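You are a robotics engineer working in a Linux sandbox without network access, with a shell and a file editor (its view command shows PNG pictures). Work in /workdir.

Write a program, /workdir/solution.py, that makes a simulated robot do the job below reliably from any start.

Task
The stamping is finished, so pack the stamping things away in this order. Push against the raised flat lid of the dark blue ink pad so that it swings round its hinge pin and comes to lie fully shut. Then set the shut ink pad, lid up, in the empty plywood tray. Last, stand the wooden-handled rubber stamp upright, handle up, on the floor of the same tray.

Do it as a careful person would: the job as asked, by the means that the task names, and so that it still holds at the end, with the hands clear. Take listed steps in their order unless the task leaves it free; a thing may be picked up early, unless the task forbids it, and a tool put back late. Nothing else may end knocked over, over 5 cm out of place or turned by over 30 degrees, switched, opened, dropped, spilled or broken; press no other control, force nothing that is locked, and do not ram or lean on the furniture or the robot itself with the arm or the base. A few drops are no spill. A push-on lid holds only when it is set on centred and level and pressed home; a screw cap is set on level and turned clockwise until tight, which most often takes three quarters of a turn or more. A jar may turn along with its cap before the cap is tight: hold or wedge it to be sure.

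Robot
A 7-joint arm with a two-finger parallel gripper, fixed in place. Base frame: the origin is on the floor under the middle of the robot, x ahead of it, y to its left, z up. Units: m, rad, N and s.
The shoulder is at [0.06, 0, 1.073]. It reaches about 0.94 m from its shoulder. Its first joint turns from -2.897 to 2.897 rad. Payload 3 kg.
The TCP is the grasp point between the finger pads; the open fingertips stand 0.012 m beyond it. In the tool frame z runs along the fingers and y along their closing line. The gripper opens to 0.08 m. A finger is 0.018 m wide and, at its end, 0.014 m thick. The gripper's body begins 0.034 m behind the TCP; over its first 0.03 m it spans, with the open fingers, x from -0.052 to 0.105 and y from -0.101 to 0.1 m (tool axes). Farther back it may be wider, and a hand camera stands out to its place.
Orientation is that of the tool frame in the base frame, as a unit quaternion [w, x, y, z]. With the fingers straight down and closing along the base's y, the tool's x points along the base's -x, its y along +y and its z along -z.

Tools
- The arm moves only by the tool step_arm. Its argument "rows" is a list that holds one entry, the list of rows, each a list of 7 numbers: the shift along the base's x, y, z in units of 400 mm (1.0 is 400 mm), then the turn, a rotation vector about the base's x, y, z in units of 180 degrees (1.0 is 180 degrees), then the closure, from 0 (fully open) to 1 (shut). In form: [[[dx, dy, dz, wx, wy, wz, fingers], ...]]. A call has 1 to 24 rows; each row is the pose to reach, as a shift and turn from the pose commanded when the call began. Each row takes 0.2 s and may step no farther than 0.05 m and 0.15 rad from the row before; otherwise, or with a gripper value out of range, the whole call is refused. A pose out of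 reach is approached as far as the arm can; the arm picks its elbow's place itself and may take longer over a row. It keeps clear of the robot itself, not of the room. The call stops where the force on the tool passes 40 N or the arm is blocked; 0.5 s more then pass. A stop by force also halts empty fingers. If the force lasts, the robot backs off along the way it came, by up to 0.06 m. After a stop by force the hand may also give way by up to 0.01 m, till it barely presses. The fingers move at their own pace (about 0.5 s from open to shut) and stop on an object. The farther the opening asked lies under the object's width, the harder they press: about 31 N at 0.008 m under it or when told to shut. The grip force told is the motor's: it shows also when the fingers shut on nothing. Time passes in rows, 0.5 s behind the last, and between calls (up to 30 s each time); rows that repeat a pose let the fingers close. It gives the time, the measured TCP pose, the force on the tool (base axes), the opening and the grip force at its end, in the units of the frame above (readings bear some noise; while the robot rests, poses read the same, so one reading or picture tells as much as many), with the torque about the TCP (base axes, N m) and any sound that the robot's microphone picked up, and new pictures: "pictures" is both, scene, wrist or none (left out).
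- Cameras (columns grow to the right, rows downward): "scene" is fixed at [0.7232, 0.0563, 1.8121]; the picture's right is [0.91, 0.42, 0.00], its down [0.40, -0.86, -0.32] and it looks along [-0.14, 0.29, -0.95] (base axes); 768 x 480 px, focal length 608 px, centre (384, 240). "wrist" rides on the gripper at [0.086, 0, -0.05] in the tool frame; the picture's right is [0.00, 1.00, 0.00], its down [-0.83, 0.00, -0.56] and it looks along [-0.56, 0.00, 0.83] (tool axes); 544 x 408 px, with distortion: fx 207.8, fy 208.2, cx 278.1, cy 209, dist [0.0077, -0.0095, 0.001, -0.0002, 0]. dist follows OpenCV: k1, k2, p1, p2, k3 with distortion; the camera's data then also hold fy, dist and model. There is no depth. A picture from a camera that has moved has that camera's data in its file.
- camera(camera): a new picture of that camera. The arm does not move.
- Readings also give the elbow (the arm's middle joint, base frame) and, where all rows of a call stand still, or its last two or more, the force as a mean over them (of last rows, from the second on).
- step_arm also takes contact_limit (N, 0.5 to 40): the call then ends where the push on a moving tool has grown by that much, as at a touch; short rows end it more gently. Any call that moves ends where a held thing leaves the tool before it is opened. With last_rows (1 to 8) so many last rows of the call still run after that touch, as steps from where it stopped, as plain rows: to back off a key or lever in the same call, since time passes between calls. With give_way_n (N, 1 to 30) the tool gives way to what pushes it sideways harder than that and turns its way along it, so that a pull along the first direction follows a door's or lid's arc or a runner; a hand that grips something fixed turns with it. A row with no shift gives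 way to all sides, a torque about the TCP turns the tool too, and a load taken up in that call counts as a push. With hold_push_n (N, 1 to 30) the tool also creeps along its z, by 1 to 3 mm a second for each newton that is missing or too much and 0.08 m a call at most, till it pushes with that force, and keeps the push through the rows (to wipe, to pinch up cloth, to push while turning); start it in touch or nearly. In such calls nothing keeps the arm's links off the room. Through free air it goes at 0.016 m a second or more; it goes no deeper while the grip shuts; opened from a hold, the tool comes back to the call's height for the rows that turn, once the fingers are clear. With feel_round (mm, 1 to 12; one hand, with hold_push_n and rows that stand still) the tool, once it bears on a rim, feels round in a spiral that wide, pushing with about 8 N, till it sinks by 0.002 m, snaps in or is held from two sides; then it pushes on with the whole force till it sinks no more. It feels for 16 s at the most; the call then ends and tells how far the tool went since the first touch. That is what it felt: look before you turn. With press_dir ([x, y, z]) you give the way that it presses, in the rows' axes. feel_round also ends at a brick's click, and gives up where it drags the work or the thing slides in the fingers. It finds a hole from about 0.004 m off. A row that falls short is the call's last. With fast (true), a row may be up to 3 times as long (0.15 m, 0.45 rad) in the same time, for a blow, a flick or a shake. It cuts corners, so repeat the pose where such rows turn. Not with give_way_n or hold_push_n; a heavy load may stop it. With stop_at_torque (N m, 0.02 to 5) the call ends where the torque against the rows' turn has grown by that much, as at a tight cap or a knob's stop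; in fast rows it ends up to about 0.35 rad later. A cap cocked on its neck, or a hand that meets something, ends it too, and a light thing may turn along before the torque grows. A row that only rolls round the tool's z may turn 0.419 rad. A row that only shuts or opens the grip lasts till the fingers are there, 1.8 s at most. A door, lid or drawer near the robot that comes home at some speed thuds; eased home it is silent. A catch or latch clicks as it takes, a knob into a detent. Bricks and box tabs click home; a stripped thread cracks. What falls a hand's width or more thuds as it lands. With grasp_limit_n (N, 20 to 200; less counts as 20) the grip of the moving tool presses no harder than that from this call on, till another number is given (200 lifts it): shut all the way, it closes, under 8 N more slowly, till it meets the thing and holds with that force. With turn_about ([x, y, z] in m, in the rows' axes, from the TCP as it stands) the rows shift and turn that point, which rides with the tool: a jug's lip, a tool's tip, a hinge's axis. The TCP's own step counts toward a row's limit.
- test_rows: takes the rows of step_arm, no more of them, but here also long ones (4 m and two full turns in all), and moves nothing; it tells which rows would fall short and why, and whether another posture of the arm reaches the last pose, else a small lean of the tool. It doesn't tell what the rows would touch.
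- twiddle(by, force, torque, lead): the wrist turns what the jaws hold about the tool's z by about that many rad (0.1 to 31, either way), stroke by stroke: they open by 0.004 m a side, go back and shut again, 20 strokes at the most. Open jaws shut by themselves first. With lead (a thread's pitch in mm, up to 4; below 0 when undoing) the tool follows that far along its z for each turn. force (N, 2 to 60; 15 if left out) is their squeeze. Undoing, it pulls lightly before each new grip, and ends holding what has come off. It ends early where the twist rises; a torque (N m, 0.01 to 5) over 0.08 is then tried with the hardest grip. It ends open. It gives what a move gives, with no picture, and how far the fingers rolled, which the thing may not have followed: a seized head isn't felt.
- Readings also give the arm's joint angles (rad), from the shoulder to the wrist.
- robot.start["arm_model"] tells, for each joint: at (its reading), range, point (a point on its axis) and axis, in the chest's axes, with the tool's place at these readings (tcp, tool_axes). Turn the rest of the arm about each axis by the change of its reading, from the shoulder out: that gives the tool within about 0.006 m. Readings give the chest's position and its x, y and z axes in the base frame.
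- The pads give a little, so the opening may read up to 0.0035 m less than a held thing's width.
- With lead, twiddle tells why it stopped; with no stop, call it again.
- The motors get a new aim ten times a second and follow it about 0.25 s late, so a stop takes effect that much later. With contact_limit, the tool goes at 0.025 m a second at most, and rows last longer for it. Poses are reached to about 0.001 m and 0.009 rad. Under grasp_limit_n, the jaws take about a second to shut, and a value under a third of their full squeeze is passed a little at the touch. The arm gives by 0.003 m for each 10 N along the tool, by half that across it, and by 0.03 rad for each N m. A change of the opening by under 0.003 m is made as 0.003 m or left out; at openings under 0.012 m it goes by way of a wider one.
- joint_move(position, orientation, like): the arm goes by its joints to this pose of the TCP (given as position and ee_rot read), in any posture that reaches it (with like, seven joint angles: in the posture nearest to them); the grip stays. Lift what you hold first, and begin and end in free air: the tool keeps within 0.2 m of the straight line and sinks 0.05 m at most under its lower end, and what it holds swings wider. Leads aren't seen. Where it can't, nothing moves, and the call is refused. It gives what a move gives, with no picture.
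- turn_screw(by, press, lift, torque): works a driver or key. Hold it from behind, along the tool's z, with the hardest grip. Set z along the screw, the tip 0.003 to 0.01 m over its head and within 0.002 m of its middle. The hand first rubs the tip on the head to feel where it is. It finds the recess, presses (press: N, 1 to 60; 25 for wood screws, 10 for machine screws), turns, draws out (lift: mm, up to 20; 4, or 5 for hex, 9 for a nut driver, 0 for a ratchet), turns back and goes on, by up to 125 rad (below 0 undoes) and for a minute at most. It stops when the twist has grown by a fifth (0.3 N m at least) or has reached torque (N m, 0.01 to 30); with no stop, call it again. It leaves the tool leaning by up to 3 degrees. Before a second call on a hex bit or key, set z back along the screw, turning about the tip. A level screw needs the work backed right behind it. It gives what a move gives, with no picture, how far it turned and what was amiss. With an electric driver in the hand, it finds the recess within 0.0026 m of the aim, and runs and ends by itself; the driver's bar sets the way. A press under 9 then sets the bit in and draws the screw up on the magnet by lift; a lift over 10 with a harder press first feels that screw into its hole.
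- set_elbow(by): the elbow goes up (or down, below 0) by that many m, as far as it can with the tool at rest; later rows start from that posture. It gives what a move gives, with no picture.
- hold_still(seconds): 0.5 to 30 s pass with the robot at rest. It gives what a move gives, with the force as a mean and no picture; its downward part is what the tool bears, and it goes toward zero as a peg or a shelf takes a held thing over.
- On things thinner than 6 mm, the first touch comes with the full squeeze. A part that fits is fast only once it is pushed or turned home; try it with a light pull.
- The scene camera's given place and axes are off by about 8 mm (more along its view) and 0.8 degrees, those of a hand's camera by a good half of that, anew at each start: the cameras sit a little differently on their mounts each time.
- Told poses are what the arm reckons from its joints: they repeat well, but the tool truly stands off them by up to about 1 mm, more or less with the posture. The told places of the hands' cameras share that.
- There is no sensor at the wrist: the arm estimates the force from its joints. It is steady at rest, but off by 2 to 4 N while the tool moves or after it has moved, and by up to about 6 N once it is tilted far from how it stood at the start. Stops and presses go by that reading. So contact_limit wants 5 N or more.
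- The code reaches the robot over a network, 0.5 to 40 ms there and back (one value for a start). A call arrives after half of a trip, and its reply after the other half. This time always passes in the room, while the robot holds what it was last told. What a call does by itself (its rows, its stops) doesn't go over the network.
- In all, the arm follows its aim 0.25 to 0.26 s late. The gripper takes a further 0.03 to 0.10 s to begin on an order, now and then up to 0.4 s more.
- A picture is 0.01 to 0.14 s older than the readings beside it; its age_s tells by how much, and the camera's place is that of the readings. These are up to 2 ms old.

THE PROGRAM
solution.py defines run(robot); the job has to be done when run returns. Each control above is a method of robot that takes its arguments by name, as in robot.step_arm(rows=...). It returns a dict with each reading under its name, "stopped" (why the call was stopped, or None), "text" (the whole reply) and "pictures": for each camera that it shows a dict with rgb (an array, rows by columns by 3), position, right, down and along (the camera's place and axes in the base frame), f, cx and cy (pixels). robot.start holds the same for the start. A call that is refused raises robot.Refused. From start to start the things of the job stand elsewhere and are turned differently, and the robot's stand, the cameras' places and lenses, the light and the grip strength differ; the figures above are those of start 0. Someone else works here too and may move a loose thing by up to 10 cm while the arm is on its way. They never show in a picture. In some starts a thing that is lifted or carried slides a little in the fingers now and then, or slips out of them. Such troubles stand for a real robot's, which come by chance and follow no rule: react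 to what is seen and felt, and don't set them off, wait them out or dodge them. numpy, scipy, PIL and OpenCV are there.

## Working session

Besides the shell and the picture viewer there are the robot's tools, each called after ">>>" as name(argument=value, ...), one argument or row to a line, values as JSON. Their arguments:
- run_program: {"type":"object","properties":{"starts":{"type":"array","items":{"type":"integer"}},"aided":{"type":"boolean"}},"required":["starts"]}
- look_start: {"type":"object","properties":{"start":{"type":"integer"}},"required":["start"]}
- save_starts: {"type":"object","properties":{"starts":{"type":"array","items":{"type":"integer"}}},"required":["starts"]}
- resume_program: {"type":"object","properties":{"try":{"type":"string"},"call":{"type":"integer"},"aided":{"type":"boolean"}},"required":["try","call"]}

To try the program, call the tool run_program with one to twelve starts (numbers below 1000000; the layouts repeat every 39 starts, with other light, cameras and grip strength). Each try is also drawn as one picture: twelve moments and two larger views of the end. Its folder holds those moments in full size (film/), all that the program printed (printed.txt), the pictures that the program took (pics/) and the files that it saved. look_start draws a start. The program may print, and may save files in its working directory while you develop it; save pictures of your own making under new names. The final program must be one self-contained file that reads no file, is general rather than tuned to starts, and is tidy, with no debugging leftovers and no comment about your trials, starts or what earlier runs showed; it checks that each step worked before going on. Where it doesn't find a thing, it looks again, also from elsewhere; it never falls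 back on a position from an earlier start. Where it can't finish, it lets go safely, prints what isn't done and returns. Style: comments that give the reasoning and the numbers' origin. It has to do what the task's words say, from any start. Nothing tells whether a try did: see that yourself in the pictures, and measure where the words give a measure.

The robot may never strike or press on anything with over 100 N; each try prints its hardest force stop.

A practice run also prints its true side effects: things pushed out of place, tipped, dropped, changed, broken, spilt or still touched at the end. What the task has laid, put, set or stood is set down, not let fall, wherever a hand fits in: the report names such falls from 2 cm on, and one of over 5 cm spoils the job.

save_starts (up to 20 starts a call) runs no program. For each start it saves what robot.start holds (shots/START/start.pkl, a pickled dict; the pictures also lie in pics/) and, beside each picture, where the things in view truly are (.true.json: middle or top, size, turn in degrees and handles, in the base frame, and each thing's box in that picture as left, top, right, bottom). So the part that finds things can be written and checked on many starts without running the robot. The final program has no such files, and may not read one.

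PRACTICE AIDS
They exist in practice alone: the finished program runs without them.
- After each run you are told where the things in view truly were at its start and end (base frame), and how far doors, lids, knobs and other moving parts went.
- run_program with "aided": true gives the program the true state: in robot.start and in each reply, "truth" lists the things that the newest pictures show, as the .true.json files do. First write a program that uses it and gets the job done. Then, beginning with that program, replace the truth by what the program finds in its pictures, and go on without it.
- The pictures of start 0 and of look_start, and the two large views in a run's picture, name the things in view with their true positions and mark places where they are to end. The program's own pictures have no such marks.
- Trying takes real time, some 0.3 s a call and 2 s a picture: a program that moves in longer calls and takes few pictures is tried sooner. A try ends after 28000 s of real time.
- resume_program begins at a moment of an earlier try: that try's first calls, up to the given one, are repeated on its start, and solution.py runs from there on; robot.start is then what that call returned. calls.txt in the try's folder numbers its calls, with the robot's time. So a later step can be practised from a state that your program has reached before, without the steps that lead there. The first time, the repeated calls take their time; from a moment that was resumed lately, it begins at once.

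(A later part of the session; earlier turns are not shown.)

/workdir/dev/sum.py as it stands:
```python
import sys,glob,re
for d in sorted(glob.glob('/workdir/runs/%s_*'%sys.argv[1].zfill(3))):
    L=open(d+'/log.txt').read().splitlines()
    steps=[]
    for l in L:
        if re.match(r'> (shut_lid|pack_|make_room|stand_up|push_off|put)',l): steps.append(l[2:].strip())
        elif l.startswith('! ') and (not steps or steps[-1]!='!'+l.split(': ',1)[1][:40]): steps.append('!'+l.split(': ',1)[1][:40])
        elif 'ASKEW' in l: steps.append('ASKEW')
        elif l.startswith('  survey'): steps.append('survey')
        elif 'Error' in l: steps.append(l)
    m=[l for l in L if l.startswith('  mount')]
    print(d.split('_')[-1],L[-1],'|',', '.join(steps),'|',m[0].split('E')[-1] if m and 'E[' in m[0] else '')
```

>>> run_program(
  starts=[0,28,35,25],
  aided=true,
)

```text
start 0: the program ran to its end; ended at 384 s after 231 calls; force stops 0; side effects: none; picture: runs/006_start0/film.png
truly, at the start (base frame, m): lid of the ink pad middle [0.911, 0.201, 0.806], turned to 105.0 degrees (shut 0.0, open 180.0); ink pad middle [0.863, 0.192, 0.767], turned -79.0 degrees; plywood tray top [0.432, 0.52, 0.765], turned 95.0 degrees; rubber stamp middle [0.75, 0.29, 0.795], turned 73.0 degrees
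truly, at the end (base frame, m): lid of the ink pad middle [0.435, 0.479, 0.781], turned to 0.0 degrees (shut 0.0, open 180.0); ink pad middle [0.435, 0.479, 0.772], turned -85.0 degrees; plywood tray top [0.432, 0.52, 0.765], turned 95.0 degrees; rubber stamp middle [0.751, 0.29, 0.795], turned 140.0 degrees; lid middle [0.926, 0.467, 0.78], turned -33.0 degrees; tin of paste wax middle [0.926, 0.467, 0.77], turned -33.0 degrees; bar of buffing compound middle [0.997, 0.375, 0.771], turned -31.0 degrees; pat of beeswax middle [0.739, 0.56, 0.769], turned -80.0 degrees; left eye shield of the buffer middle [1.097, 0.461, 0.954], turned to -0.0 degrees (shut 0.0, open 95.0); padauk pipe stem middle [0.728, 0.618, 0.776], turned 131.0 degrees; oblong dish middle [0.688, 0.625, 0.769], turned -43.0 degrees; yellow rag middle [1.087, 0.258, 0.762], its own corners [[1.0, 0.247, 0.762], [1.096, 0.172, 0.761], [1.168, 0.27, 0.765], [1.071, 0.341, 0.763]], 95% lying open; padauk pipe bowl middle [0.657, 0.634, 0.776], turned -130.0 degrees; rubber ring middle [0.758, 0.669, 0.762]
truly, parts that move: lid of the ink pad turns from 0 (shut) to 180 (open) degrees: 105 at the start, -0 to 105 on the way, 0 at the end; switch of the buffer turns from -12 (shut) to 12 (open) degrees: -12 at the start, -12 to -12 on the way, -12 at the end; left eye shield of the buffer turns from 0 (shut) to 95 (open) degrees: -0 at the start, -0 to -0 on the way, -0 at the end; wheels of the buffer turns from 0 (shut) to 360 (open) degrees: 0 at the start, 0 to 0 on the way, 0 at the end; right eye shield of the buffer turns from 0 (shut) to 95 (open) degrees: -0 at the start, -0 to -0 on the way, -0 at the end
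Trouble: the tray is no longer where it was.
Trouble: something is no longer where it was.
Trouble: something is no longer where it was.
Trouble: something is no longer where it was.
Trouble: something is no longer where it was.
Trouble: something is no longer where it was.
Trouble: something is no longer where it was.
Trouble: something is no longer where it was.
Trouble: something is no longer where it was.
Trouble: something is no longer where it was.
Trouble: something is no longer where it was.
Trouble: something is no longer where it was.
Trouble: something is no longer where it was.
Trouble: something is no longer where it was.
Trouble: something is no longer where it was.
Trouble: something is no longer where it was.
Not done: stand the stamp in the tray.

start 28: the program ran to its end; ended at 390 s after 252 calls; force stops 0; side effects: none; picture: runs/006_start28/film.png
truly, at the start (base frame, m): lid of the ink pad middle [0.382, 0.66, 0.806], turned to 105.0 degrees (shut 0.0, open 180.0); ink pad middle [0.391, 0.613, 0.767], turned 11.0 degrees; plywood tray top [0.023, 0.596, 0.765], turned -131.0 degrees; rubber stamp middle [0.404, 0.536, 0.795], turned 8.0 degrees; plywood tray middle [0.023, 0.596, 0.771], turned -131.0 degrees; padauk pipe bowl middle [0.017, 0.813, 0.776], turned -85.0 degrees
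truly, at the end (base frame, m): lid of the ink pad middle [0.049, 0.622, 0.781], turned to -0.0 degrees (shut 0.0, open 180.0); ink pad middle [0.048, 0.622, 0.772], turned 49.0 degrees; plywood tray top [0.023, 0.596, 0.765], turned -131.0 degrees; rubber stamp middle [-0.011, 0.548, 0.8], turned 141.0 degrees; plywood tray middle [0.023, 0.596, 0.771], turned -131.0 degrees; padauk pipe bowl middle [0.017, 0.813, 0.776], turned -85.0 degrees; oblong dish middle [0.045, 0.828, 0.769], turned 2.0 degrees; pat of beeswax middle [0.127, 0.819, 0.769], turned -35.0 degrees; padauk pipe stem middle [0.078, 0.851, 0.776], turned 176.0 degrees; paper towel middle [0.015, 0.865, 0.76], its own corners [[-0.235, 0.725, 0.761], [0.265, 0.725, 0.762], [0.265, 1.005, 0.763], [-0.235, 1.005, 0.76]], 100% lying open; blue polishing cloth middle [0.02, 0.88, 0.773], its own corners [[0.001, 0.849, 0.767], [0.048, 0.86, 0.77], [0.039, 0.906, 0.765], [-0.009, 0.899, 0.768]], 94% lying open; rubber ring middle [-0.17, 0.83, 0.785]; rubber ring middle [0.064, 0.909, 0.762]; bloodwood pipe stem middle [-0.187, 0.829, 0.794], turned 63.0 degrees; bloodwood pipe bowl middle [-0.187, 0.829, 0.778], turned 63.0 degrees; rubber ring middle [0.079, 0.932, 0.762]
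truly, parts that move: lid of the ink pad turns from 0 (shut) to 180 (open) degrees: 105 at the start, -0 to 105 on the way, -0 at the end; left eye shield of the buffer turns from 0 (shut) to 95 (open) degrees: -0 at the start, -0 to -0 on the way, -0 at the end; wheels of the buffer turns from 0 (shut) to 360 (open) degrees: 0 at the start, 0 to 0 on the way, 0 at the end; switch of the buffer turns from -12 (shut) to 12 (open) degrees: -12 at the start, -12 to -12 on the way, -12 at the end
Trouble: the pad slid in the fingers, which may have lifted its lid.
Trouble: the pad slid in the fingers, which may have lifted its lid.
Trouble: the pad slid in the fingers, which may have lifted its lid.
Trouble: the pad slipped out of the fingers.
Packed away.

start 35: the program ran to its end; ended at 891 s after 591 calls; force stops 0; side effects: none; picture: runs/006_start35/film.png
truly, at the start (base frame, m): lid of the ink pad middle [0.842, 0.094, 0.806], turned to 105.0 degrees (shut 0.0, open 180.0); ink pad middle [0.795, 0.105, 0.767], turned -103.0 degrees; plywood tray top [0.317, 0.591, 0.765], turned 176.0 degrees; rubber stamp middle [0.686, 0.149, 0.795], turned -179.0 degrees
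truly, at the end (base frame, m): lid of the ink pad middle [0.431, 0.422, 0.776], turned to -0.0 degrees (shut 0.0, open 180.0); ink pad middle [0.431, 0.422, 0.767], turned -4.0 degrees; plywood tray top [0.317, 0.591, 0.765], turned 176.0 degrees; rubber stamp middle [0.686, 0.149, 0.795], turned -179.0 degrees; plywood tray middle [0.317, 0.591, 0.771], turned 176.0 degrees; padauk pipe bowl middle [0.621, 0.598, 0.776], turned -130.0 degrees; oblong dish middle [0.653, 0.589, 0.769], turned -43.0 degrees; pat of beeswax middle [0.704, 0.525, 0.769], turned -80.0 degrees; padauk pipe stem middle [0.693, 0.582, 0.776], turned 131.0 degrees; bloodwood pipe stem middle [0.489, 0.754, 0.794], turned 18.0 degrees; paper towel middle [0.657, 0.637, 0.76], its own corners [[0.382, 0.714, 0.761], [0.735, 0.361, 0.762], [0.933, 0.559, 0.763], [0.58, 0.912, 0.76]], 100% lying open; blue polishing cloth middle [0.671, 0.643, 0.773], its own corners [[0.636, 0.636, 0.767], [0.678, 0.61, 0.77], [0.703, 0.649, 0.765], [0.664, 0.678, 0.768]], 94% lying open; bloodwood pipe bowl middle [0.489, 0.754, 0.778], turned 18.0 degrees; walnut pipe stem middle [0.55, 0.781, 0.795], turned 10.0 degrees; walnut pipe bowl middle [0.55, 0.781, 0.779], turned 10.0 degrees; rubber ring middle [0.75, 0.639, 0.762]
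truly, parts that move: lid of the ink pad turns from 0 (shut) to 180 (open) degrees: 105 at the start, -0 to 105.1 on the way, -0 at the end; switch of the buffer turns from -12 (shut) to 12 (open) degrees: -12 at the start, -12 to -12 on the way, -12 at the end; left eye shield of the buffer turns from 0 (shut) to 95 (open) degrees: -0 at the start, -0 to -0 on the way, -0 at the end; wheels of the buffer turns from 0 (shut) to 360 (open) degrees: 0 at the start, 0 to 0 on the way, 0 at the end
Trouble: something is no longer where it was.
Trouble: something is no longer where it was.
Trouble: the pad slid in the fingers, which may have lifted its lid.
Trouble: the tray is no longer where it was.
Trouble: the tray is no longer where it was.
Trouble: the tray is no longer where it was.
Trouble: the tray is no longer where it was.
Trouble: the pad slid in the fingers, which may have lifted its lid.
Not done: shut the ink pad; set the ink pad in the tray; stand the stamp in the tray.

start 25: the program ran to its end; ended at 284 s after 207 calls; force stops 0; side effects: none; picture: runs/006_start25/film.png
truly, at the start (base frame, m): lid of the ink pad middle [0.446, 0.755, 0.806], turned to 105.0 degrees (shut 0.0, open 180.0); ink pad middle [0.48, 0.72, 0.767], turned 44.0 degrees; plywood tray top [0.179, 0.684, 0.765], turned 93.0 degrees; rubber stamp middle [0.334, 0.763, 0.795], turned 177.0 degrees; plywood tray middle [0.179, 0.684, 0.771], turned 93.0 degrees
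truly, at the end (base frame, m): lid of the ink pad middle [0.182, 0.647, 0.781], turned to -0.0 degrees (shut 0.0, open 180.0); ink pad middle [0.182, 0.647, 0.772], turned 93.0 degrees; plywood tray top [0.179, 0.684, 0.765], turned 93.0 degrees; rubber stamp middle [0.179, 0.747, 0.8], turned -178.0 degrees; plywood tray middle [0.179, 0.684, 0.771], turned 93.0 degrees; pat of beeswax middle [0.127, 0.919, 0.769], turned -35.0 degrees; padauk pipe bowl middle [0.017, 0.913, 0.776], turned -85.0 degrees; oblong dish middle [0.045, 0.928, 0.769], turned 2.0 degrees; padauk pipe stem middle [0.078, 0.952, 0.776], turned 176.0 degrees; lid middle [0.325, 0.985, 0.78], turned 12.0 degrees; paper towel middle [0.015, 0.965, 0.76], its own corners [[-0.235, 0.825, 0.761], [0.265, 0.825, 0.762], [0.265, 1.105, 0.763], [-0.235, 1.105, 0.76]], 100% lying open; blue polishing cloth middle [0.02, 0.98, 0.773], its own corners [[0.001, 0.949, 0.767], [0.048, 0.96, 0.77], [0.039, 1.006, 0.765], [-0.009, 0.999, 0.768]], 94% lying open; tin of paste wax middle [0.325, 0.985, 0.77], turned 12.0 degrees; rubber ring middle [0.064, 1.009, 0.762]
truly, parts that move: lid of the ink pad turns from 0 (shut) to 180 (open) degrees: 105 at the start, -0 to 105 on the way, -0 at the end; switch of the buffer turns from -12 (shut) to 12 (open) degrees: -12 at the start, -12 to -12 on the way, -12 at the end; left eye shield of the buffer turns from 0 (shut) to 95 (open) degrees: -0 at the start, -0 to -0 on the way, -0 at the end; wheels of the buffer turns from 0 (shut) to 360 (open) degrees: 0 at the start, 0 to 0 on the way, 0 at the end
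Trouble: the fingers met something on their way round the pad.
Trouble: the fingers met something on their way round the pad.
Trouble: the fingers met something on their way round the pad.
Trouble: the fingers met something on their way round the pad.
Trouble: the fingers met something on their way round the pad.
Trouble: the fingers met something on their way round the pad.
Packed away.
```

```bash
cd /workdir; ls; ls runs; wc -l dev/*.py; python3 dev/sum.py 6
```

```text
dev
m0.png
m1.png
m2.png
m3.png
m4.png
pics
runs
shots
solution.py
start0
tr.py
y.png
z.png
003_start14
004_start46
004_start53
004_start55
004_start59
004_start73
004_start77
004_start92
004_start98
005_start14
005_start8
006_start0
006_start25
006_start28
006_start35
   30 dev/col.py
   47 dev/e1.py
   42 dev/e2.py
   51 dev/lib0.py
   71 dev/logger.py
   35 dev/mod.py
   65 dev/p0_head.py
   65 dev/p1_shapes.py
  228 dev/p2_vision.py
  159 dev/p3_search.py
  178 dev/p4_arm.py
  379 dev/p5_plan.py
  466 dev/p6_job.py
    8 dev/sh.py
   42 dev/shp.py
   12 dev/sum.py
   11 dev/t0.py
   26 dev/t_plan.py
   22 dev/t_scene.py
   10 dev/t_st.py
   12 dev/t_tray.py
   21 dev/t_tray2.py
   13 dev/t_tray3.py
 1993 total
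start0 END calls 231 real 685 | survey, ASKEW, shut_lid, pack_pad, pack_pad, shut_lid, pack_pad, pack_stamp, !the tray is no longer where it was, put, pack_stamp, !something is no longer where it was, pack_stamp, !something is no longer where it was, pack_stamp, !something is no longer where it was, pack_stamp, !something is no longer where it was, pack_stamp, !something is no longer where it was, pack_stamp, !something is no longer where it was, pack_stamp, !something is no longer where it was, pack_stamp, !something is no longer where it was, pack_stamp, !something is no longer where it was, pack_stamp, !something is no longer where it was, pack_stamp, !something is no longer where it was, pack_stamp, !something is no longer where it was, pack_stamp, !something is no longer where it was, pack_stamp, !something is no longer where it was, pack_stamp, !something is no longer where it was | [-0.4 0.2 0.0 y-0.1 L105.0]
start25 END calls 207 real 502 | survey, survey, shut_lid, pack_pad, pack_pad, !the fingers met something on their way r, pack_pad, !the fingers met something on their way r, pack_pad, !the fingers met something on their way r, pack_pad, shut_lid, pack_pad, !the fingers met something on their way r, pack_pad, !the fingers met something on their way r, pack_pad, !the fingers met something on their way r, pack_pad, pack_stamp | [-1.5 2.0 0.0 y-1.0 L105.0]
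start28 END calls 252 real 777 | survey, shut_lid, make_room, put, shut_lid, pack_pad, !the pad slid in the fingers, which may h, put, shut_lid, pack_pad, shut_lid, pack_pad, !the pad slid in the fingers, which may h, put, shut_lid, pack_pad, !the pad slid in the fingers, which may h, put, shut_lid, pack_pad, !the pad slipped out of the fingers, shut_lid, pack_pad, shut_lid, pack_pad, pack_stamp, ASKEW | [0.3 -0.2 0.0 y0.0 L105.0]
start35 END calls 591 real 1786 | survey, shut_lid, shut_lid, !something is no longer where it was, shut_lid, !something is no longer where it was, shut_lid, pack_pad, !the pad slid in the fingers, which may h, put, shut_lid, pack_pad, !the tray is no longer where it was, put, ASKEW, shut_lid, pack_pad, !the tray is no longer where it was, put, ASKEW, shut_lid, pack_pad, !the tray is no longer where it was, put, ASKEW, ASKEW, shut_lid, shut_lid, pack_pad, !the tray is no longer where it was, put, ASKEW, shut_lid, pack_pad, !the pad slid in the fingers, which may h, put, ASKEW, ASKEW, shut_lid, shut_lid, shut_lid, shut_lid, shut_lid, shut_lid, shut_lid, shut_lid, shut_lid, shut_lid, shut_lid, shut_lid, shut_lid, shut_lid, shut_lid, shut_lid, shut_lid, shut_lid, shut_lid, shut_lid, shut_lid, shut_lid, shut_lid, shut_lid, shut_lid, shut_lid, shut_lid, shut_lid, shut_lid, shut_lid, shut_lid, shut_lid, shut_lid, shut_lid | [2.5 -1.2 0.0 y-0.1 L105.0]
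```

```bash
cd /workdir; cat dev/p0_head.py dev/p1_shapes.py dev/p2_vision.py
```

```text
"""Shut the ink pad, set it in the plywood tray, and stand the rubber stamp beside it.

The three things are found by colour and located by fitting their known shapes to their
outlines: roughly in the scene camera, then to about a millimetre in the wrist camera.
Every step starts with a fresh look and is followed by one, so a thing that was moved, or
that slid or fell from the fingers, is dealt with from wherever it then lies.
Units are m, rad and N, in the base frame unless said otherwise.
"""
from itertools import product

import cv2
import numpy as np
from scipy.spatial.transform import Rotation

UP = np.array([0.0, 0.0, 1.0])
SHOULDER = np.array([0.06, 0.0, 1.073])
BENCH_Z = 0.76                      # height of the bench top


class Trouble(Exception):
    """A step cannot be done as things lie now."""


def unit(angle):
    return np.array([np.cos(angle), np.sin(angle), 0.0])


def bearing(vector):
    return np.arctan2(vector[1], vector[0])


def wrap(angle):
    return (angle + np.pi) % (2 * np.pi) - np.pi


def spin(axis, angle):
    """Rotation matrix about coordinate axis 0, 1 or 2."""
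    i, j = (axis + 1) % 3, (axis + 2) % 3
    m = np.eye(3)
    m[i, i] = m[j, j] = np.cos(angle)
    m[j, i], m[i, j] = np.sin(angle), -np.sin(angle)
    return m


def turn(vector):
    return Rotation.from_rotvec(vector).as_matrix()


def at_height(point, z):
    return np.array([point[0], point[1], z])


def apart(a, b):
    """Horizontal distance."""
    return np.hypot(a[0] - b[0], a[1] - b[1])


def box(xs, ys, zs):
    return np.array([[x, y, z] for x in xs for y in ys for z in zs], float)


def lathe(profile, sides=16):
    angles = np.arange(sides) * 2 * np.pi / sides
    return np.array([[r * np.cos(a), r * np.sin(a), z] for z, r in profile for a in angles])


# ---------------------------------------------------------------------------- the things
# A pose is [x, y, z, yaw, pitch, roll, lid angle] of a frame in the middle of a thing's
# underside, with x along its long side. Shapes are convex parts, each with its colour.

X, Y, Z, YAW, PITCH, ROLL, LID = range(7)

PAD_HALF = np.array([0.055, 0.038])     # with the hinge pin, which is on the +y side
PAD_TOP = 0.017                         # shut
PIVOT = np.array([0.0, 0.0355, 0.012])
PAD_BASE = box((-0.0545, 0.0545), (-0.0375, 0.033), (0, 0.012))
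PAD_PIN = box((-0.0485, 0.0485), (0.033, 0.0372), (0.011, 0.013))
PAD_LID = box((-0.0546, 0.0546), (-0.0375, 0.033), (0.0124, PAD_TOP))

TRAY_HALF = np.array([0.11, 0.065])
TRAY_WALL, TRAY_FLOOR, TRAY_TOP = 0.006, 0.005, 0.022
TRAY_BOX = np.vstack([box((-0.11, 0.11), (-0.065, 0.065), (0.002, TRAY_TOP - 0.002)),
                      box((-0.108, 0.108), (-0.063, 0.063), (0, TRAY_TOP))])    # eased edges

STAMP_HALF = np.array([0.029, 0.013])
STAMP_TOP = 0.07
STAMP_BLOCK = box((-0.0284, 0.0284), (-0.0127, 0.0127), (0.0025, 0.0187))
STAMP_NECK = lathe([(0.0187, 0.0073), (0.032, 0.005)])
STAMP_KNOB = lathe([(0.032, 0.005), (0.056, 0.0128), (0.0665, 0.0109), (STAMP_TOP, 0.005)])


def axes(pose):
    return spin(2, pose[YAW]) @ spin(1, pose[PITCH]) @ spin(0, pose[ROLL])


def to_world(pose, points):
    return np.asarray(points) @ axes(pose).T + pose[:3]


def to_local(pose, points):
    return (np.asarray(points) - pose[:3]) @ axes(pose)


def make_pose(origin, rotation, lid=0.0):
    return np.r_[origin, Rotation.from_matrix(rotation).as_euler("ZYX"), lid]


def tilt(pose):
    return np.arccos(np.clip(axes(pose)[2, 2], -1, 1))


def swung(points, lid):
    """Points of the shut lid, turned open about the hinge pin (pad frame)."""
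    return (np.asarray(points) - PIVOT) @ spin(0, -lid).T + PIVOT


def shape(name, pose):
    if name == "pad":
        parts = [(PAD_BASE, "blue"), (PAD_PIN, "blue"), (swung(PAD_LID, pose[LID]), "blue")]
    elif name == "tray":
        parts = [(TRAY_BOX, "wood")]
    else:
        parts = [(STAMP_BLOCK, "ochre"), (STAMP_NECK, "russet"), (STAMP_KNOB, "russet")]
    rotation = axes(pose)
    return [(points @ rotation.T + pose[:3], colour) for points, colour in parts]


def vertices(name, pose):
    return np.vstack([points for points, _ in shape(name, pose)])


# ------------------------------------------------------------------------------ pictures

def ramp(value, low, high):
    return np.clip((value - low) / (high - low), 0, 1).astype(np.float32)


def fill(image, points, value=1):
    """Paint the convex hull of 2-D points, to a sixteenth of a pixel."""
    corners = np.round(np.clip(points, -2e4, 2e4) * 16).astype(np.int32)
    cv2.fillConvexPoly(image, cv2.convexHull(corners), value, shift=4)


def disc(radius):
    return cv2.getStructuringElement(cv2.MORPH_ELLIPSE, (2 * radius + 1,) * 2)


def sample(image, pixels):
    pixels = pixels.astype(np.float32)
    return cv2.remap(image, pixels[..., 0], pixels[..., 1], cv2.INTER_LINEAR)


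class View:
    """A picture with its camera, its colour classes and the mask of what the robot hides."""

    def __init__(self, picture, robot_parts, mount=None):
        self.rgb = np.asarray(picture["rgb"], np.float32)
        self.told_position = np.asarray(picture["position"], float)
        self.told_axes = Rotation.from_matrix(np.column_stack(
            [picture["right"], picture["down"], picture["along"]])).as_matrix()
        self.focal = np.array([picture["f"], picture.get("fy", picture["f"])])
        self.centre = np.array([picture["cx"], picture["cy"]]) - 0.5
        self.dist = picture.get("dist", np.zeros(5))
        self.set_mount(np.zeros(6) if mount is None else mount)
        self.classify()
        self.clear = np.ones(self.rgb.shape[:2], np.float32)
        for part in robot_parts:
            self.hide(part)
        self.clear[:2] = self.clear[-2:] = self.clear[:, :2] = self.clear[:, -2:] = 0

    def hide(self, points):
        fill(self.clear, self.project(points), 0)

    def set_mount(self, mount):
        """Correct the told camera pose by a shift and a turn in the camera's own axes."""
        self.position = self.told_position + self.told_axes @ mount[:3]
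        self.axes = self.told_axes @ turn(mount[3:])

    def classify(self):
        # Log colour ratios do not change with shade; the grey bench gives the white balance.
        log = np.log(cv2.GaussianBlur(self.rgb, (0, 0), 0.7) + 8)
        blue = log[..., 2] - log[..., 0]
        green = log[..., 1] - (log[..., 0] + log[..., 2]) / 2
        light = log.mean(2)
        neutral = (abs(blue) < 0.2) & (abs(green) < 0.1) & (light > np.log(70))
        if neutral.any():
            blue, green, light = (c - np.median(c[neutral]) for c in (blue, green, light))
        light = np.exp(light)
        # In (blue, green) the pad is at (0.6, -0.2), the stamp's handle at (-0.9, 0), its
        # block at (-0.8, 0.15), the tray at (-0.5, 0.08) and the floor at (-0.4, 0.03).
        hue = green / np.maximum(abs(blue), 0.05)
        strong = ramp(-blue, 0.45, 0.65)
        grey = ramp(-np.hypot(blue, 2 * green), -0.22, -0.14)
        self.colour = {
            "blue": ramp(blue, 0.08, 0.25) * ramp(-hue, 0.05, 0.18),
            "wood": ramp(-blue, 0.15, 0.3) * ramp(hue, 0.0, 0.06) * ramp(-hue, -0.3, -0.23),
            "ochre": strong * ramp(hue, 0.06, 0.12) * ramp(-hue, -0.29, -0.23),
            "russet": strong * ramp(hue, -0.12, -0.07) * ramp(-hue, -0.12, -0.06),
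            "grey": grey * ramp(light, 0.25, 0.4),      # the bench, even in shadow
            "pale": grey * ramp(light, 0.45, 0.6),      # not the robot's dark stand
        }
        # What sets each thing off from its surroundings; the pad's rim is nearly black.
        self.relief = {
            "pad": np.clip(ramp(blue, 0.0, 0.4) + 0.7 * ramp(-light, -0.45, -0.25)
                           * ramp(blue, -0.15, 0.0), 0, 1),
            "tray": ramp(-blue, 0.05, 0.45),
            "stamp": ramp(-blue, 0.15, 0.85),
        }

    def project(self, points):
        local = (points - self.position) @ self.axes
        depth = np.maximum(local[..., 2], 0.005)
        x, y = local[..., 0] / depth, local[..., 1] / depth
        k1, k2, p1, p2, k3 = self.dist
        r2 = np.minimum(x * x + y * y, 3.0)     # the lens model holds within the picture only
        gain = 1 + r2 * (k1 + r2 * (k2 + r2 * k3)) + 2 * np.clip(p1 * y + p2 * x, -0.01, 0.01)
        return np.stack([x * gain + p2 * r2, y * gain + p1 * r2], -1) * self.focal + self.centre

    def cast(self, points, z):
        """Where points appear on the plane at height z, as seen from this camera."""
        rays = points - self.position
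        return self.position[:2] + rays[:, :2] * (z - self.position[2]) / np.minimum(
            rays[:, 2:], -0.01)


class Grid:
    """A square raster on a level plane."""

    def __init__(self, middle, half, cell, z):
        self.cell, self.z = cell, z
        self.size = 2 * int(round(half / cell)) + 1
        self.corner = np.asarray(middle[:2], float) - cell * (self.size // 2)
        steps = np.arange(self.size) * cell
        x, y = np.meshgrid(self.corner[0] + steps, self.corner[1] + steps)
        self.points = np.dstack([x, y, np.full_like(x, z)])

    def index(self, points):
        return (np.asarray(points)[..., :2] - self.corner) / self.cell

    def blank(self):
        return np.zeros((self.size, self.size), np.float32)

    def top_view(self, view):
        """The colour classes of a picture laid onto this raster, and where they are known."""
        pixels = view.project(self.points)
        seen = sample(view.clear, pixels)
        return {name: sample(c, pixels) * seen for name, c in view.colour.items()}, seen

    def read(self, raster, points):
        cells = np.clip(np.round(self.index(points)).astype(int), 0, self.size - 1)
        return raster[cells[..., 1], cells[..., 0]]


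def outline(view, parts):
    """Points about every 3 px along the visible outline of a set of convex parts.

    Each is given as two vertex numbers and a fraction, with its pixel and outward normal.
    """
    pixels = view.project(np.vstack([points for points, _ in parts]))
    hulls, first = [], 0
    for points, _ in parts:
        own = np.arange(first, first + len(points))
        hulls.append(own[cv2.convexHull(pixels[own].astype(np.float32),
                                        returnPoints=False).ravel()])
        first += len(points)
    sides = []
    for hull in hulls:
        along = np.roll(pixels[hull], -1, 0) - pixels[hull]
        length = np.maximum(np.linalg.norm(along, axis=1), 1e-6)
        sides.append((length, np.c_[along[:, 1], -along[:, 0]] / length[:, None]))
    rows = []
    for k, (hull, (length, normal)) in enumerate(zip(hulls, sides)):
        ends = np.cumsum(length)
        run = np.linspace(0, ends[-1], int(np.clip(ends[-1] / 3, 12, 160)), endpoint=False)
        side = np.searchsorted(ends, run, side="right")
        part = 1 - (ends[side] - run) / length[side]
        a, b = hull[side], np.roll(hull, -1)[side]
        at = pixels[a] + part[:, None] * (pixels[b] - pixels[a])
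        keep = np.ones(len(at), bool)
        for m, (other, (_, other_normal)) in enumerate(zip(hulls, sides)):
            if m != k:
                probe = (at + 1.5 * normal[side])[:, None] - pixels[other]
                keep &= (probe * other_normal).sum(2).max(1) > 1.0
        rows.append(np.c_[a, b, part, normal[side]][keep])
    rows = np.vstack(rows)
    return rows[:, 0].astype(int), rows[:, 1].astype(int), rows[:, 2:3], rows[:, 3:]


def find_edges(view, name, pixels, normals, reach):
    """The distance along each normal to the thing's edge, whether one was found, and
    whether that stretch of the outline is in view at all."""
    steps = np.arange(-reach - 4, reach + 4.1, 0.5)
    line = pixels[:, None] + steps[:, None] * normals[:, None]
    clear = sample(view.clear, line)
    total = np.cumsum(sample(view.relief[name], line), 1)
    at = np.arange(8, len(steps) - 8)
    drop = (total[:, at - 1] - total[:, at - 7] - total[:, at + 6] + total[:, at]) / 6
    drop *= np.minimum(clear[:, at - 5], clear[:, at + 5]) > 0.99
    best = at[np.argmax(drop * (1 - 0.4 * (steps[at] / reach) ** 2), 1)]
    rows = np.arange(len(pixels))
    # The edge is where the colour changes fastest from the thing's to its background's.
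    # The tray's rim is as light as the bench, so there only the hue counts.
    shades = sample(view.relief[name], line)[..., None] if name == "tray" else sample(view.rgb, line)
    near = shades[rows[:, None], best[:, None] + np.arange(-6, 7)]
    change = near[:, -2:].mean(1) - near[:, :2].mean(1)
    slope = np.maximum(((near[:, 2:] - near[:, :-2]) * change[:, None]).sum(2), 0)
    weight = np.maximum(slope - 0.5 * slope.max(1, keepdims=True), 0) + 1e-9
    offset = steps[best] + weight @ np.arange(-2.5, 2.6, 0.5) / weight.sum(1)
    return offset, drop[rows, best - 8] > 0.25, clear[:, len(steps) // 2] > 0.99


# The stated error of the wrist camera's pose: 5 mm (more along its view) and half a degree.
MOUNT_SPREAD = np.array([0.005, 0.005, 0.009, 0.008, 0.008, 0.008])


def fit(name, pose, spread, views, reaches=(12, 7, 4, 3, 2), mount=None):
    """Fit a thing's outline to the edges in some views.

    spread says how far each pose number may be from its first guess (0 holds it). With a
    mount, the wrist camera's pose error is fitted too. Returns the pose, the share of the
    visible outline that lies on edges, and the mount.
    """
    state = np.r_[pose, np.zeros(6) if mount is None else mount]
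    prior = np.r_[pose, np.zeros(6)]
    spread = np.r_[spread, MOUNT_SPREAD * (mount is not None)]
    free = np.flatnonzero(spread)

    def predict(values, chosen):
        points = vertices(name, values[:7])
        result = []
        for view, (a, b, part, _) in zip(views, chosen):
            if mount is not None:
                view.set_mount(values[7:])
            result.append(view.project(points[a] + part * (points[b] - points[a])))
        return result

    for reach in reaches:
        chosen = [outline(view, shape(name, state[:7])) for view in views]
        pixels = predict(state, chosen)
        edges = [find_edges(v, name, p, c[3], reach) for v, p, c in zip(views, pixels, chosen)]
        offset, found, visible = (np.concatenate(column) for column in zip(*edges))
        normals, start = np.vstack([c[3] for c in chosen]), np.vstack(pixels)
        slopes = np.column_stack([
            ((np.vstack(predict(state + 1e-5 * np.eye(13)[k], chosen)) - start)
             * normals).sum(1) / 1e-5 for k in free])
        step = np.zeros(len(free))
        for scale in (reach, reach / 2, reach / 4, reach / 4):
            miss = offset - slopes @ step
            # Neighbouring edge points share their errors, so each counts as good to 2 px.
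            weight = found / (1 + (miss / scale) ** 2) ** 2 / 2.0 ** 2
            step = np.linalg.solve(
                slopes.T * weight @ slopes + np.diag(spread[free] ** -2.0),
                slopes.T @ (weight * offset) + (prior - state)[free] / spread[free] ** 2)
        state[free] += step
    predict(state, chosen)
    on_edge = found & visible & (abs(offset - slopes @ step) < 1.6)
    return state[:7], on_edge.sum() / max(visible.sum(), 0.5 * len(visible)), state[7:]
```

```bash
cd /workdir; cat dev/p3_search.py dev/p4_arm.py
```

```text
# ------------------------------------------------------------------------ finding things

def guesses(name):
    """The ways in which a thing can rest, as poses over the origin."""
    if name == "pad":
        return [[0, 0, BENCH_Z, yaw, 0, 0, lid] for lid in np.radians([105, 50, 0])
                for yaw in np.radians(np.arange(0, 360, 10))]
    poses = [[0, 0, BENCH_Z, yaw, 0, 0, 0]
             for yaw in np.radians(np.arange(0, 180, 6 if name == "tray" else 12))]
    if name == "stamp":
        # Fallen over, it lies on a long side of its block, or on an end and on the knob.
        for yaw in np.radians(np.arange(0, 360, 12)):
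            poses.append([0, 0, BENCH_Z + STAMP_HALF[1], yaw, 0, np.pi / 2, 0])
            poses.append([0, 0, BENCH_Z + 0.033, yaw, np.radians(110), 0, 0])
    return poses


def masks(name, pose, canvas, place):
    """The thing's silhouette for each of its colours; place maps its points to the canvas."""
    drawn = {}
    for points, colour in shape(name, pose):
        part = np.zeros(canvas, np.float32)
        fill(part, place(points))
        for other in drawn.values():
            other *= 1 - part       # parts are listed from the bottom up
        drawn[colour] = np.maximum(drawn.get(colour, 0), part)
    return drawn


def colour_match(view, name, pose):
    """How well the worst part has its own colour, and how much of the thing is in view."""
    drawn = masks(name, pose, view.clear.shape, view.project)
    whole = sum(drawn.values())
    area = cv2.contourArea(cv2.convexHull(view.project(vertices(name, pose)).astype(np.float32)))
    shares = [(view.colour[colour] * part * view.clear).sum() / (part * view.clear).sum()
              for colour, part in drawn.items() if (part * view.clear).sum() > 0.08 * whole.sum()]
    in_picture = min(1.0, 1.5 * whole.sum() / max(area, 1))    # the hull also spans the gaps
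    return min(shares, default=0.0), in_picture * (whole * view.clear).sum() / max(whole.sum(), 1)


def blobs(view, name, middle, radius, bench):
    """Middles of the patches that have the thing's colour and about its size, on the bench."""
    grid = Grid(middle, radius, 0.003, BENCH_Z + 0.015)
    colour, least, most = {"pad": ("blue", 0.0015, 0.05), "tray": ("wood", 0.005, 0.06),
                           "stamp": ("russet", 0.00012, 0.006)}[name]       # areas in m2
    patch = grid.top_view(view)[0][colour] > 0.5
    if name == "tray":
        patch &= bench.depth(grid.points) > 0.025       # the floor is wood as well
    patch = cv2.morphologyEx(patch.astype(np.uint8), cv2.MORPH_CLOSE, disc(1))
    _, _, stats, centres = cv2.connectedComponentsWithStats(patch)
    areas = stats[:, cv2.CC_STAT_AREA] * grid.cell ** 2
    found = [grid.corner + centres[k] * grid.cell for k in range(1, len(areas))
             if least < areas[k] < most]
    found = [xy for xy in found if bench.depth(xy) > -0.05 and apart(xy, SHOULDER) < 0.98]
    return sorted(found, key=lambda xy: apart(xy, middle))[:6]


def match(view, name, xy, bench, poses=None):
    """The resting poses whose silhouettes best cover the patch at xy."""
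    if name == "stamp":     # the patch is the knob, which shows beyond the stamp's foot
        xy = xy + (view.position[:2] - xy) * 0.02 / (view.position[2] - BENCH_Z)
    cell, half = (0.0015, 0.1) if name == "stamp" else (0.003, 0.16)
    stencil = Grid(xy, half, cell, BENCH_Z + 0.015)
    grid = Grid(xy, half + 0.07, cell, stencil.z)
    colour, seen = grid.top_view(view)
    on_bench = ramp(bench.depth(grid.points), 0.0, 0.02)
    gain = {"blue": 2.5 * colour["blue"] - seen,
            "wood": (2 * colour["wood"] - seen) * np.maximum(on_bench, 1 - colour["wood"]),
            "ochre": 2.5 * colour["ochre"] + colour["russet"] - seen,
            "russet": 2.5 * colour["russet"] + colour["ochre"] - seen}
    ranked = []
    for guess in poses or guesses(name):
        pose = np.array(guess, float)
        pose[:2] = xy
        drawn = masks(name, pose, (stencil.size,) * 2,
                      lambda points: stencil.index(view.cast(points, stencil.z)))
        score = sum(cv2.matchTemplate(gain[c], part, cv2.TM_CCORR) for c, part in drawn.items())
        _, peak, _, corner = cv2.minMaxLoc(score)
        pose[:2] += grid.corner + np.array(corner) * cell - stencil.corner
        ranked.append((peak, pose))
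    ranked.sort(key=lambda entry: -entry[0])
    distinct = []
    for peak, pose in ranked:
        if peak > 0.75 * ranked[0][0] and all(
                np.abs(wrap(pose[YAW:] - other[YAW:])).max() > 0.3 for other in distinct):
            distinct.append(pose)
    return distinct[:4]


def freedom(name, loose=False):
    """Spread of a first guess: flat on its support, or loose in height and tilt as well."""
    z, slant = (0.01, 0.2) if loose else (0, 0)
    return np.array([0.02, 0.02, z, 0.3, slant, slant, 0.3 * (name == "pad")])


def detect(view, name, middle, radius, bench):
    """The best fit of a thing within radius of middle in one view, or None."""
    best, best_score = None, 0.2
    for xy in blobs(view, name, middle, radius, bench):
        for guess in match(view, name, xy, bench):
            size = view.focal[0] * 0.008 / np.linalg.norm(guess[:3] - view.position)
            first = int(np.clip(size, 3, 12))       # 8 mm, the error of a coarse match
            pose, share, _ = fit(name, guess, freedom(name), [view], (first, first, 3, 2))
            tint, visible = colour_match(view, name, pose)
            score = share ** 2 * tint * np.sqrt(visible)
            if visible > 0.4 and score > best_score:
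                best, best_score = pose, score
    return best


class Bench:
    """The bench's edges and its clutter, from scene pictures."""

    def __init__(self):
        self.grid = Grid(SHOULDER, 1.1, 0.005, BENCH_Z)
        self.votes, self.busy = self.grid.blank(), self.grid.blank()
        self.free = self.grid.blank() + 1
        self.edges = []

    def add_outline(self, view):
        """The front edge and the two ends are the lines that best fence in the pale grey."""
        colour, seen = self.grid.top_view(view)
        # What is not pale counts half, or the tray would pass for the floor beyond an end.
        self.votes = np.where(seen > 0.99, 1.5 * colour["pale"] - 0.5, self.votes)
        known = self.votes[::2, ::2] != 0
        points, votes = self.grid.points[::2, ::2][known], self.votes[::2, ::2][known]

        def borders(front):
            inside, edges = votes, []
            for angle in (front, front + np.pi / 2, front - np.pi / 2):
                along = points @ unit(angle)
                beyond = np.cumsum(np.bincount(((along + 2) / 0.005).astype(int), inside)[::-1])
                edges.append((angle, beyond[::-1].argmax() * 0.005 - 2))
                inside = inside * (along > edges[-1][1])
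            return inside.sum(), edges

        _, self.edges = max(borders(angle) for angle in np.radians(np.arange(360)))

    def add_clutter(self, view, things):
        """Whatever is coloured or dark on the bench, apart from the things of the job."""
        colour, seen = self.grid.top_view(view)
        own = self.grid.blank()
        for name, pose in things.items():
            fill(own, self.grid.index(view.cast(vertices(name, pose), BENCH_Z)))
        busy = ((colour["grey"] < 0.3) & (cv2.dilate(own, disc(4)) == 0)
                & (self.depth(self.grid.points) > 0.025))
        busy = cv2.morphologyEx(busy.astype(np.uint8), cv2.MORPH_OPEN, disc(1))
        self.busy = np.where(seen > 0.99, busy, self.busy)
        self.free = self.grid.cell * cv2.distanceTransform(
            (self.busy == 0).astype(np.uint8), cv2.DIST_L2, 5)

    def depth(self, points):
        """How far points lie inside the bench's edges."""
        return np.min([points[..., :2] @ unit(angle)[:2] - at for angle, at in self.edges], 0)

    def room(self, points):
        """How far points lie from the clutter."""
        return self.grid.read(self.free, points)

# ------------------------------------------------------------------------------- the arm

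TIP = 0.0115            # the fingertips stand this far beyond the TCP
OPEN = 0.08
TRAVEL_Z = 0.9          # the fingertips pass 45 mm over the raised lid, the tallest thing
ROLL_RANGE = (-3.3, 1.7)    # the last joint's range, less what the elbow's place adds to it
BALL = lathe([(-1, 0.4), (-0.4, 1), (0.4, 1), (1, 0.4)], 8)


def tool_pose(reading):
    w, x, y, z = reading["ee_rot"]
    return np.array(reading["position"], float), Rotation.from_quat([x, y, z, w]).as_matrix()


def hand_silhouette(reading):
    """The fingers and the palm as convex parts, a little large, to mask the wrist picture."""
    position, rotation = tool_pose(reading)
    half = reading["width"] / 2
    parts = [box((-0.05, 0.022), (-0.11, 0.11), (-0.034, -0.06))]
    for s in (1, -1):
        parts.append(box((-0.011, 0.011), (s * (half - 0.003), s * (half + 0.017)),
                         (-0.012, 0.014)))
        parts.append(np.vstack([
            box((-0.012, 0.012), (s * half, s * (half + 0.018)), (-0.008,)),
            box((-0.013, 0.015), (s * (half + 0.003), s * (half + 0.033)), (-0.04,))]))
    return [part @ rotation.T + position for part in parts]


def arm_silhouette(reading, model):
    """The whole arm as convex parts, to mask the scene picture."""
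    rotation, shift = np.eye(3), np.array(reading["chest position"], float)
    joints = []
    for point, axis, at, now in zip(model["point"], model["axis"], model["at"],
                                    reading["joint angles"]):
        joints.append(rotation @ point + shift)
        rotation = rotation @ turn(np.array(axis) * (now - at))
        shift = joints[-1] - rotation @ point
    position, tool = tool_pose(reading)
    palm = position - 0.09 * tool[:, 2]
    links = [(at_height(SHOULDER, 0.72), SHOULDER, 0.12), (SHOULDER, joints[3], 0.11),
             (joints[3], joints[4], 0.11), (joints[4], position - 0.21 * tool[:, 2], 0.075),
             (position - 0.23 * tool[:, 2], palm, 0.065)]
    parts = [np.vstack([a + radius * BALL, b + radius * BALL]) for a, b, radius in links]
    parts.append(box((-0.045, 0.045), (-0.11, 0.11), (-0.12, -0.03)) @ tool.T + position)
    parts.append(box((0, 0.11), (-0.025, 0.025), (-0.09, -0.03)) @ tool.T + position)
    return parts + hand_silhouette(reading)


def upright(yaw):
    """The tool pointing straight down, with its x (the camera's side) along yaw."""
    return spin(2, yaw) @ spin(0, np.pi)


def leaning(position, yaw, lean):
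    """The same, with the fingertips tipped away from the robot, which lengthens the reach."""
    return turn(-lean * unit(azimuth(position) + np.pi / 2)) @ upright(yaw)


def azimuth(position):
    return bearing(position[:3] - SHOULDER)


def to_polar(position, rotation):
    """Azimuth, radius, height, two angles of lean and the roll, which the last joint follows.

    Moving evenly in these never winds that joint through its stop.
    """
    heading = azimuth(position)
    local = spin(2, -heading) @ rotation
    axis = np.cross(-UP, local[:, 2])
    lean = axis * np.arccos(np.clip(-local[2, 2], -1, 1)) / max(np.linalg.norm(axis), 1e-9)
    middle = np.mean(ROLL_RANGE)
    roll = wrap(np.pi - bearing(turn(-lean) @ local[:, 0]) - middle) + middle
    return np.array([heading, apart(position, SHOULDER), position[2], lean[0], lean[1], roll])


def from_polar(values):
    heading, radius, z, lean_x, lean_y, roll = values
    return (at_height(SHOULDER + radius * unit(heading), z),
            spin(2, heading) @ turn([lean_x, lean_y, 0]) @ upright(np.pi - roll))


def wrist_centre(position, rotation):
    """By the arm's model, it lies 0.207 m behind the TCP and 0.088 m toward the shoulder."""
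    along = rotation[:, 2]
    flange = position - 0.207 * along
    out = flange - SHOULDER - (flange - SHOULDER) @ along * along
    return flange - 0.088 * out / np.linalg.norm(out)


def in_reach(position, rotation):
    # The arm is straight with its wrist 0.719 m from the shoulder.
    stretch = np.linalg.norm(wrist_centre(position, rotation) - SHOULDER)
    roll = to_polar(position, rotation)[5]
    return 0.3 < stretch < 0.711 and ROLL_RANGE[0] < roll < ROLL_RANGE[1]


def twist(first, second):
    """How far the last joint has to turn between two tool poses."""
    return abs(to_polar(*first)[5] - to_polar(*second)[5])


def between(poses, step):
    """Tool poses through the given ones, at most step and 0.13 rad apart."""
    path = []
    polar = [to_polar(*pose) for pose in poses]
    for a, b in zip(polar, polar[1:]):
        heading, radius, z, lean_x, lean_y, roll = b - a
        length = np.linalg.norm([heading * max(a[1], b[1]), radius, z])
        angle = (abs(heading - roll) + np.hypot(lean_x, lean_y)
                 + abs(heading) * max(np.hypot(*a[3:5]), np.hypot(*b[3:5])))
        count = int(max(length / step, angle / 0.13)) + 1
        path += [from_polar(a + (b - a) * (k + 1) / count) for k in range(count)]
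    return path


class Arm:
    """Moves and pictures, with the latest reading."""

    def __init__(self, robot):
        self.robot, self.reading = robot, robot.start
        self.closure = 0.0

    @property
    def pose(self):
        return tool_pose(self.reading)

    @property
    def width(self):
        return self.reading["width"]

    def move(self, poses, step=0.04, **options):
        """Go through the poses, step m to a row. Returns why the arm stopped short, or None.

        Rows count from the measured pose, which takes out the error left by the last move.
        """
        position, rotation = self.pose
        path = between([self.pose, *poses], step)
        path.append(path[-1])       # to be at rest for the next picture
        for first in range(0, len(path), 20):
            rows = [[*(p - position) / 0.4,
                     *Rotation.from_matrix(r @ rotation.T).as_rotvec() / np.pi, self.closure]
                    for p, r in path[first:first + 20]]
            self.reading = self.robot.step_arm(rows=[np.array(rows).tolist()], **options)
            if self.reading["stopped"]:
                break
            position, rotation = path[first + len(rows) - 1]
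        return self.reading["stopped"]

    def go(self, poses, step=0.04, **options):
        """A move that has to get there."""
        stopped = self.move(poses, step, **options)
        if stopped and np.linalg.norm(self.pose[0] - poses[-1][0]) > 0.002:
            raise Trouble(stopped)

    def feel(self, target, force=6):
        """Creep toward a pose until something is touched. Returns the way that was left."""
        self.move([target], 0.004, contact_limit=force)
        return np.linalg.norm(self.pose[0] - target[0])

    def grip(self, opening):
        self.closure = 1 - opening / OPEN
        self.reading = self.robot.step_arm(rows=[[[0, 0, 0, 0, 0, 0, self.closure]] * 3])

    def rise(self, z=TRAVEL_Z):
        position, rotation = self.pose
        if position[2] < z - 0.005:
            self.go([(at_height(position, z), rotation)], 0.025)

    def travel(self, target):
        """Take the empty hand over everything to above a pose, opening it on the way."""
        self.rise()
        self.closure = 0.0
        self.go([(at_height(target[0], max(target[0][2], TRAVEL_Z)), target[1])])

    def picture(self, camera):
        return self.robot.camera(camera=camera)["pictures"][camera]
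```

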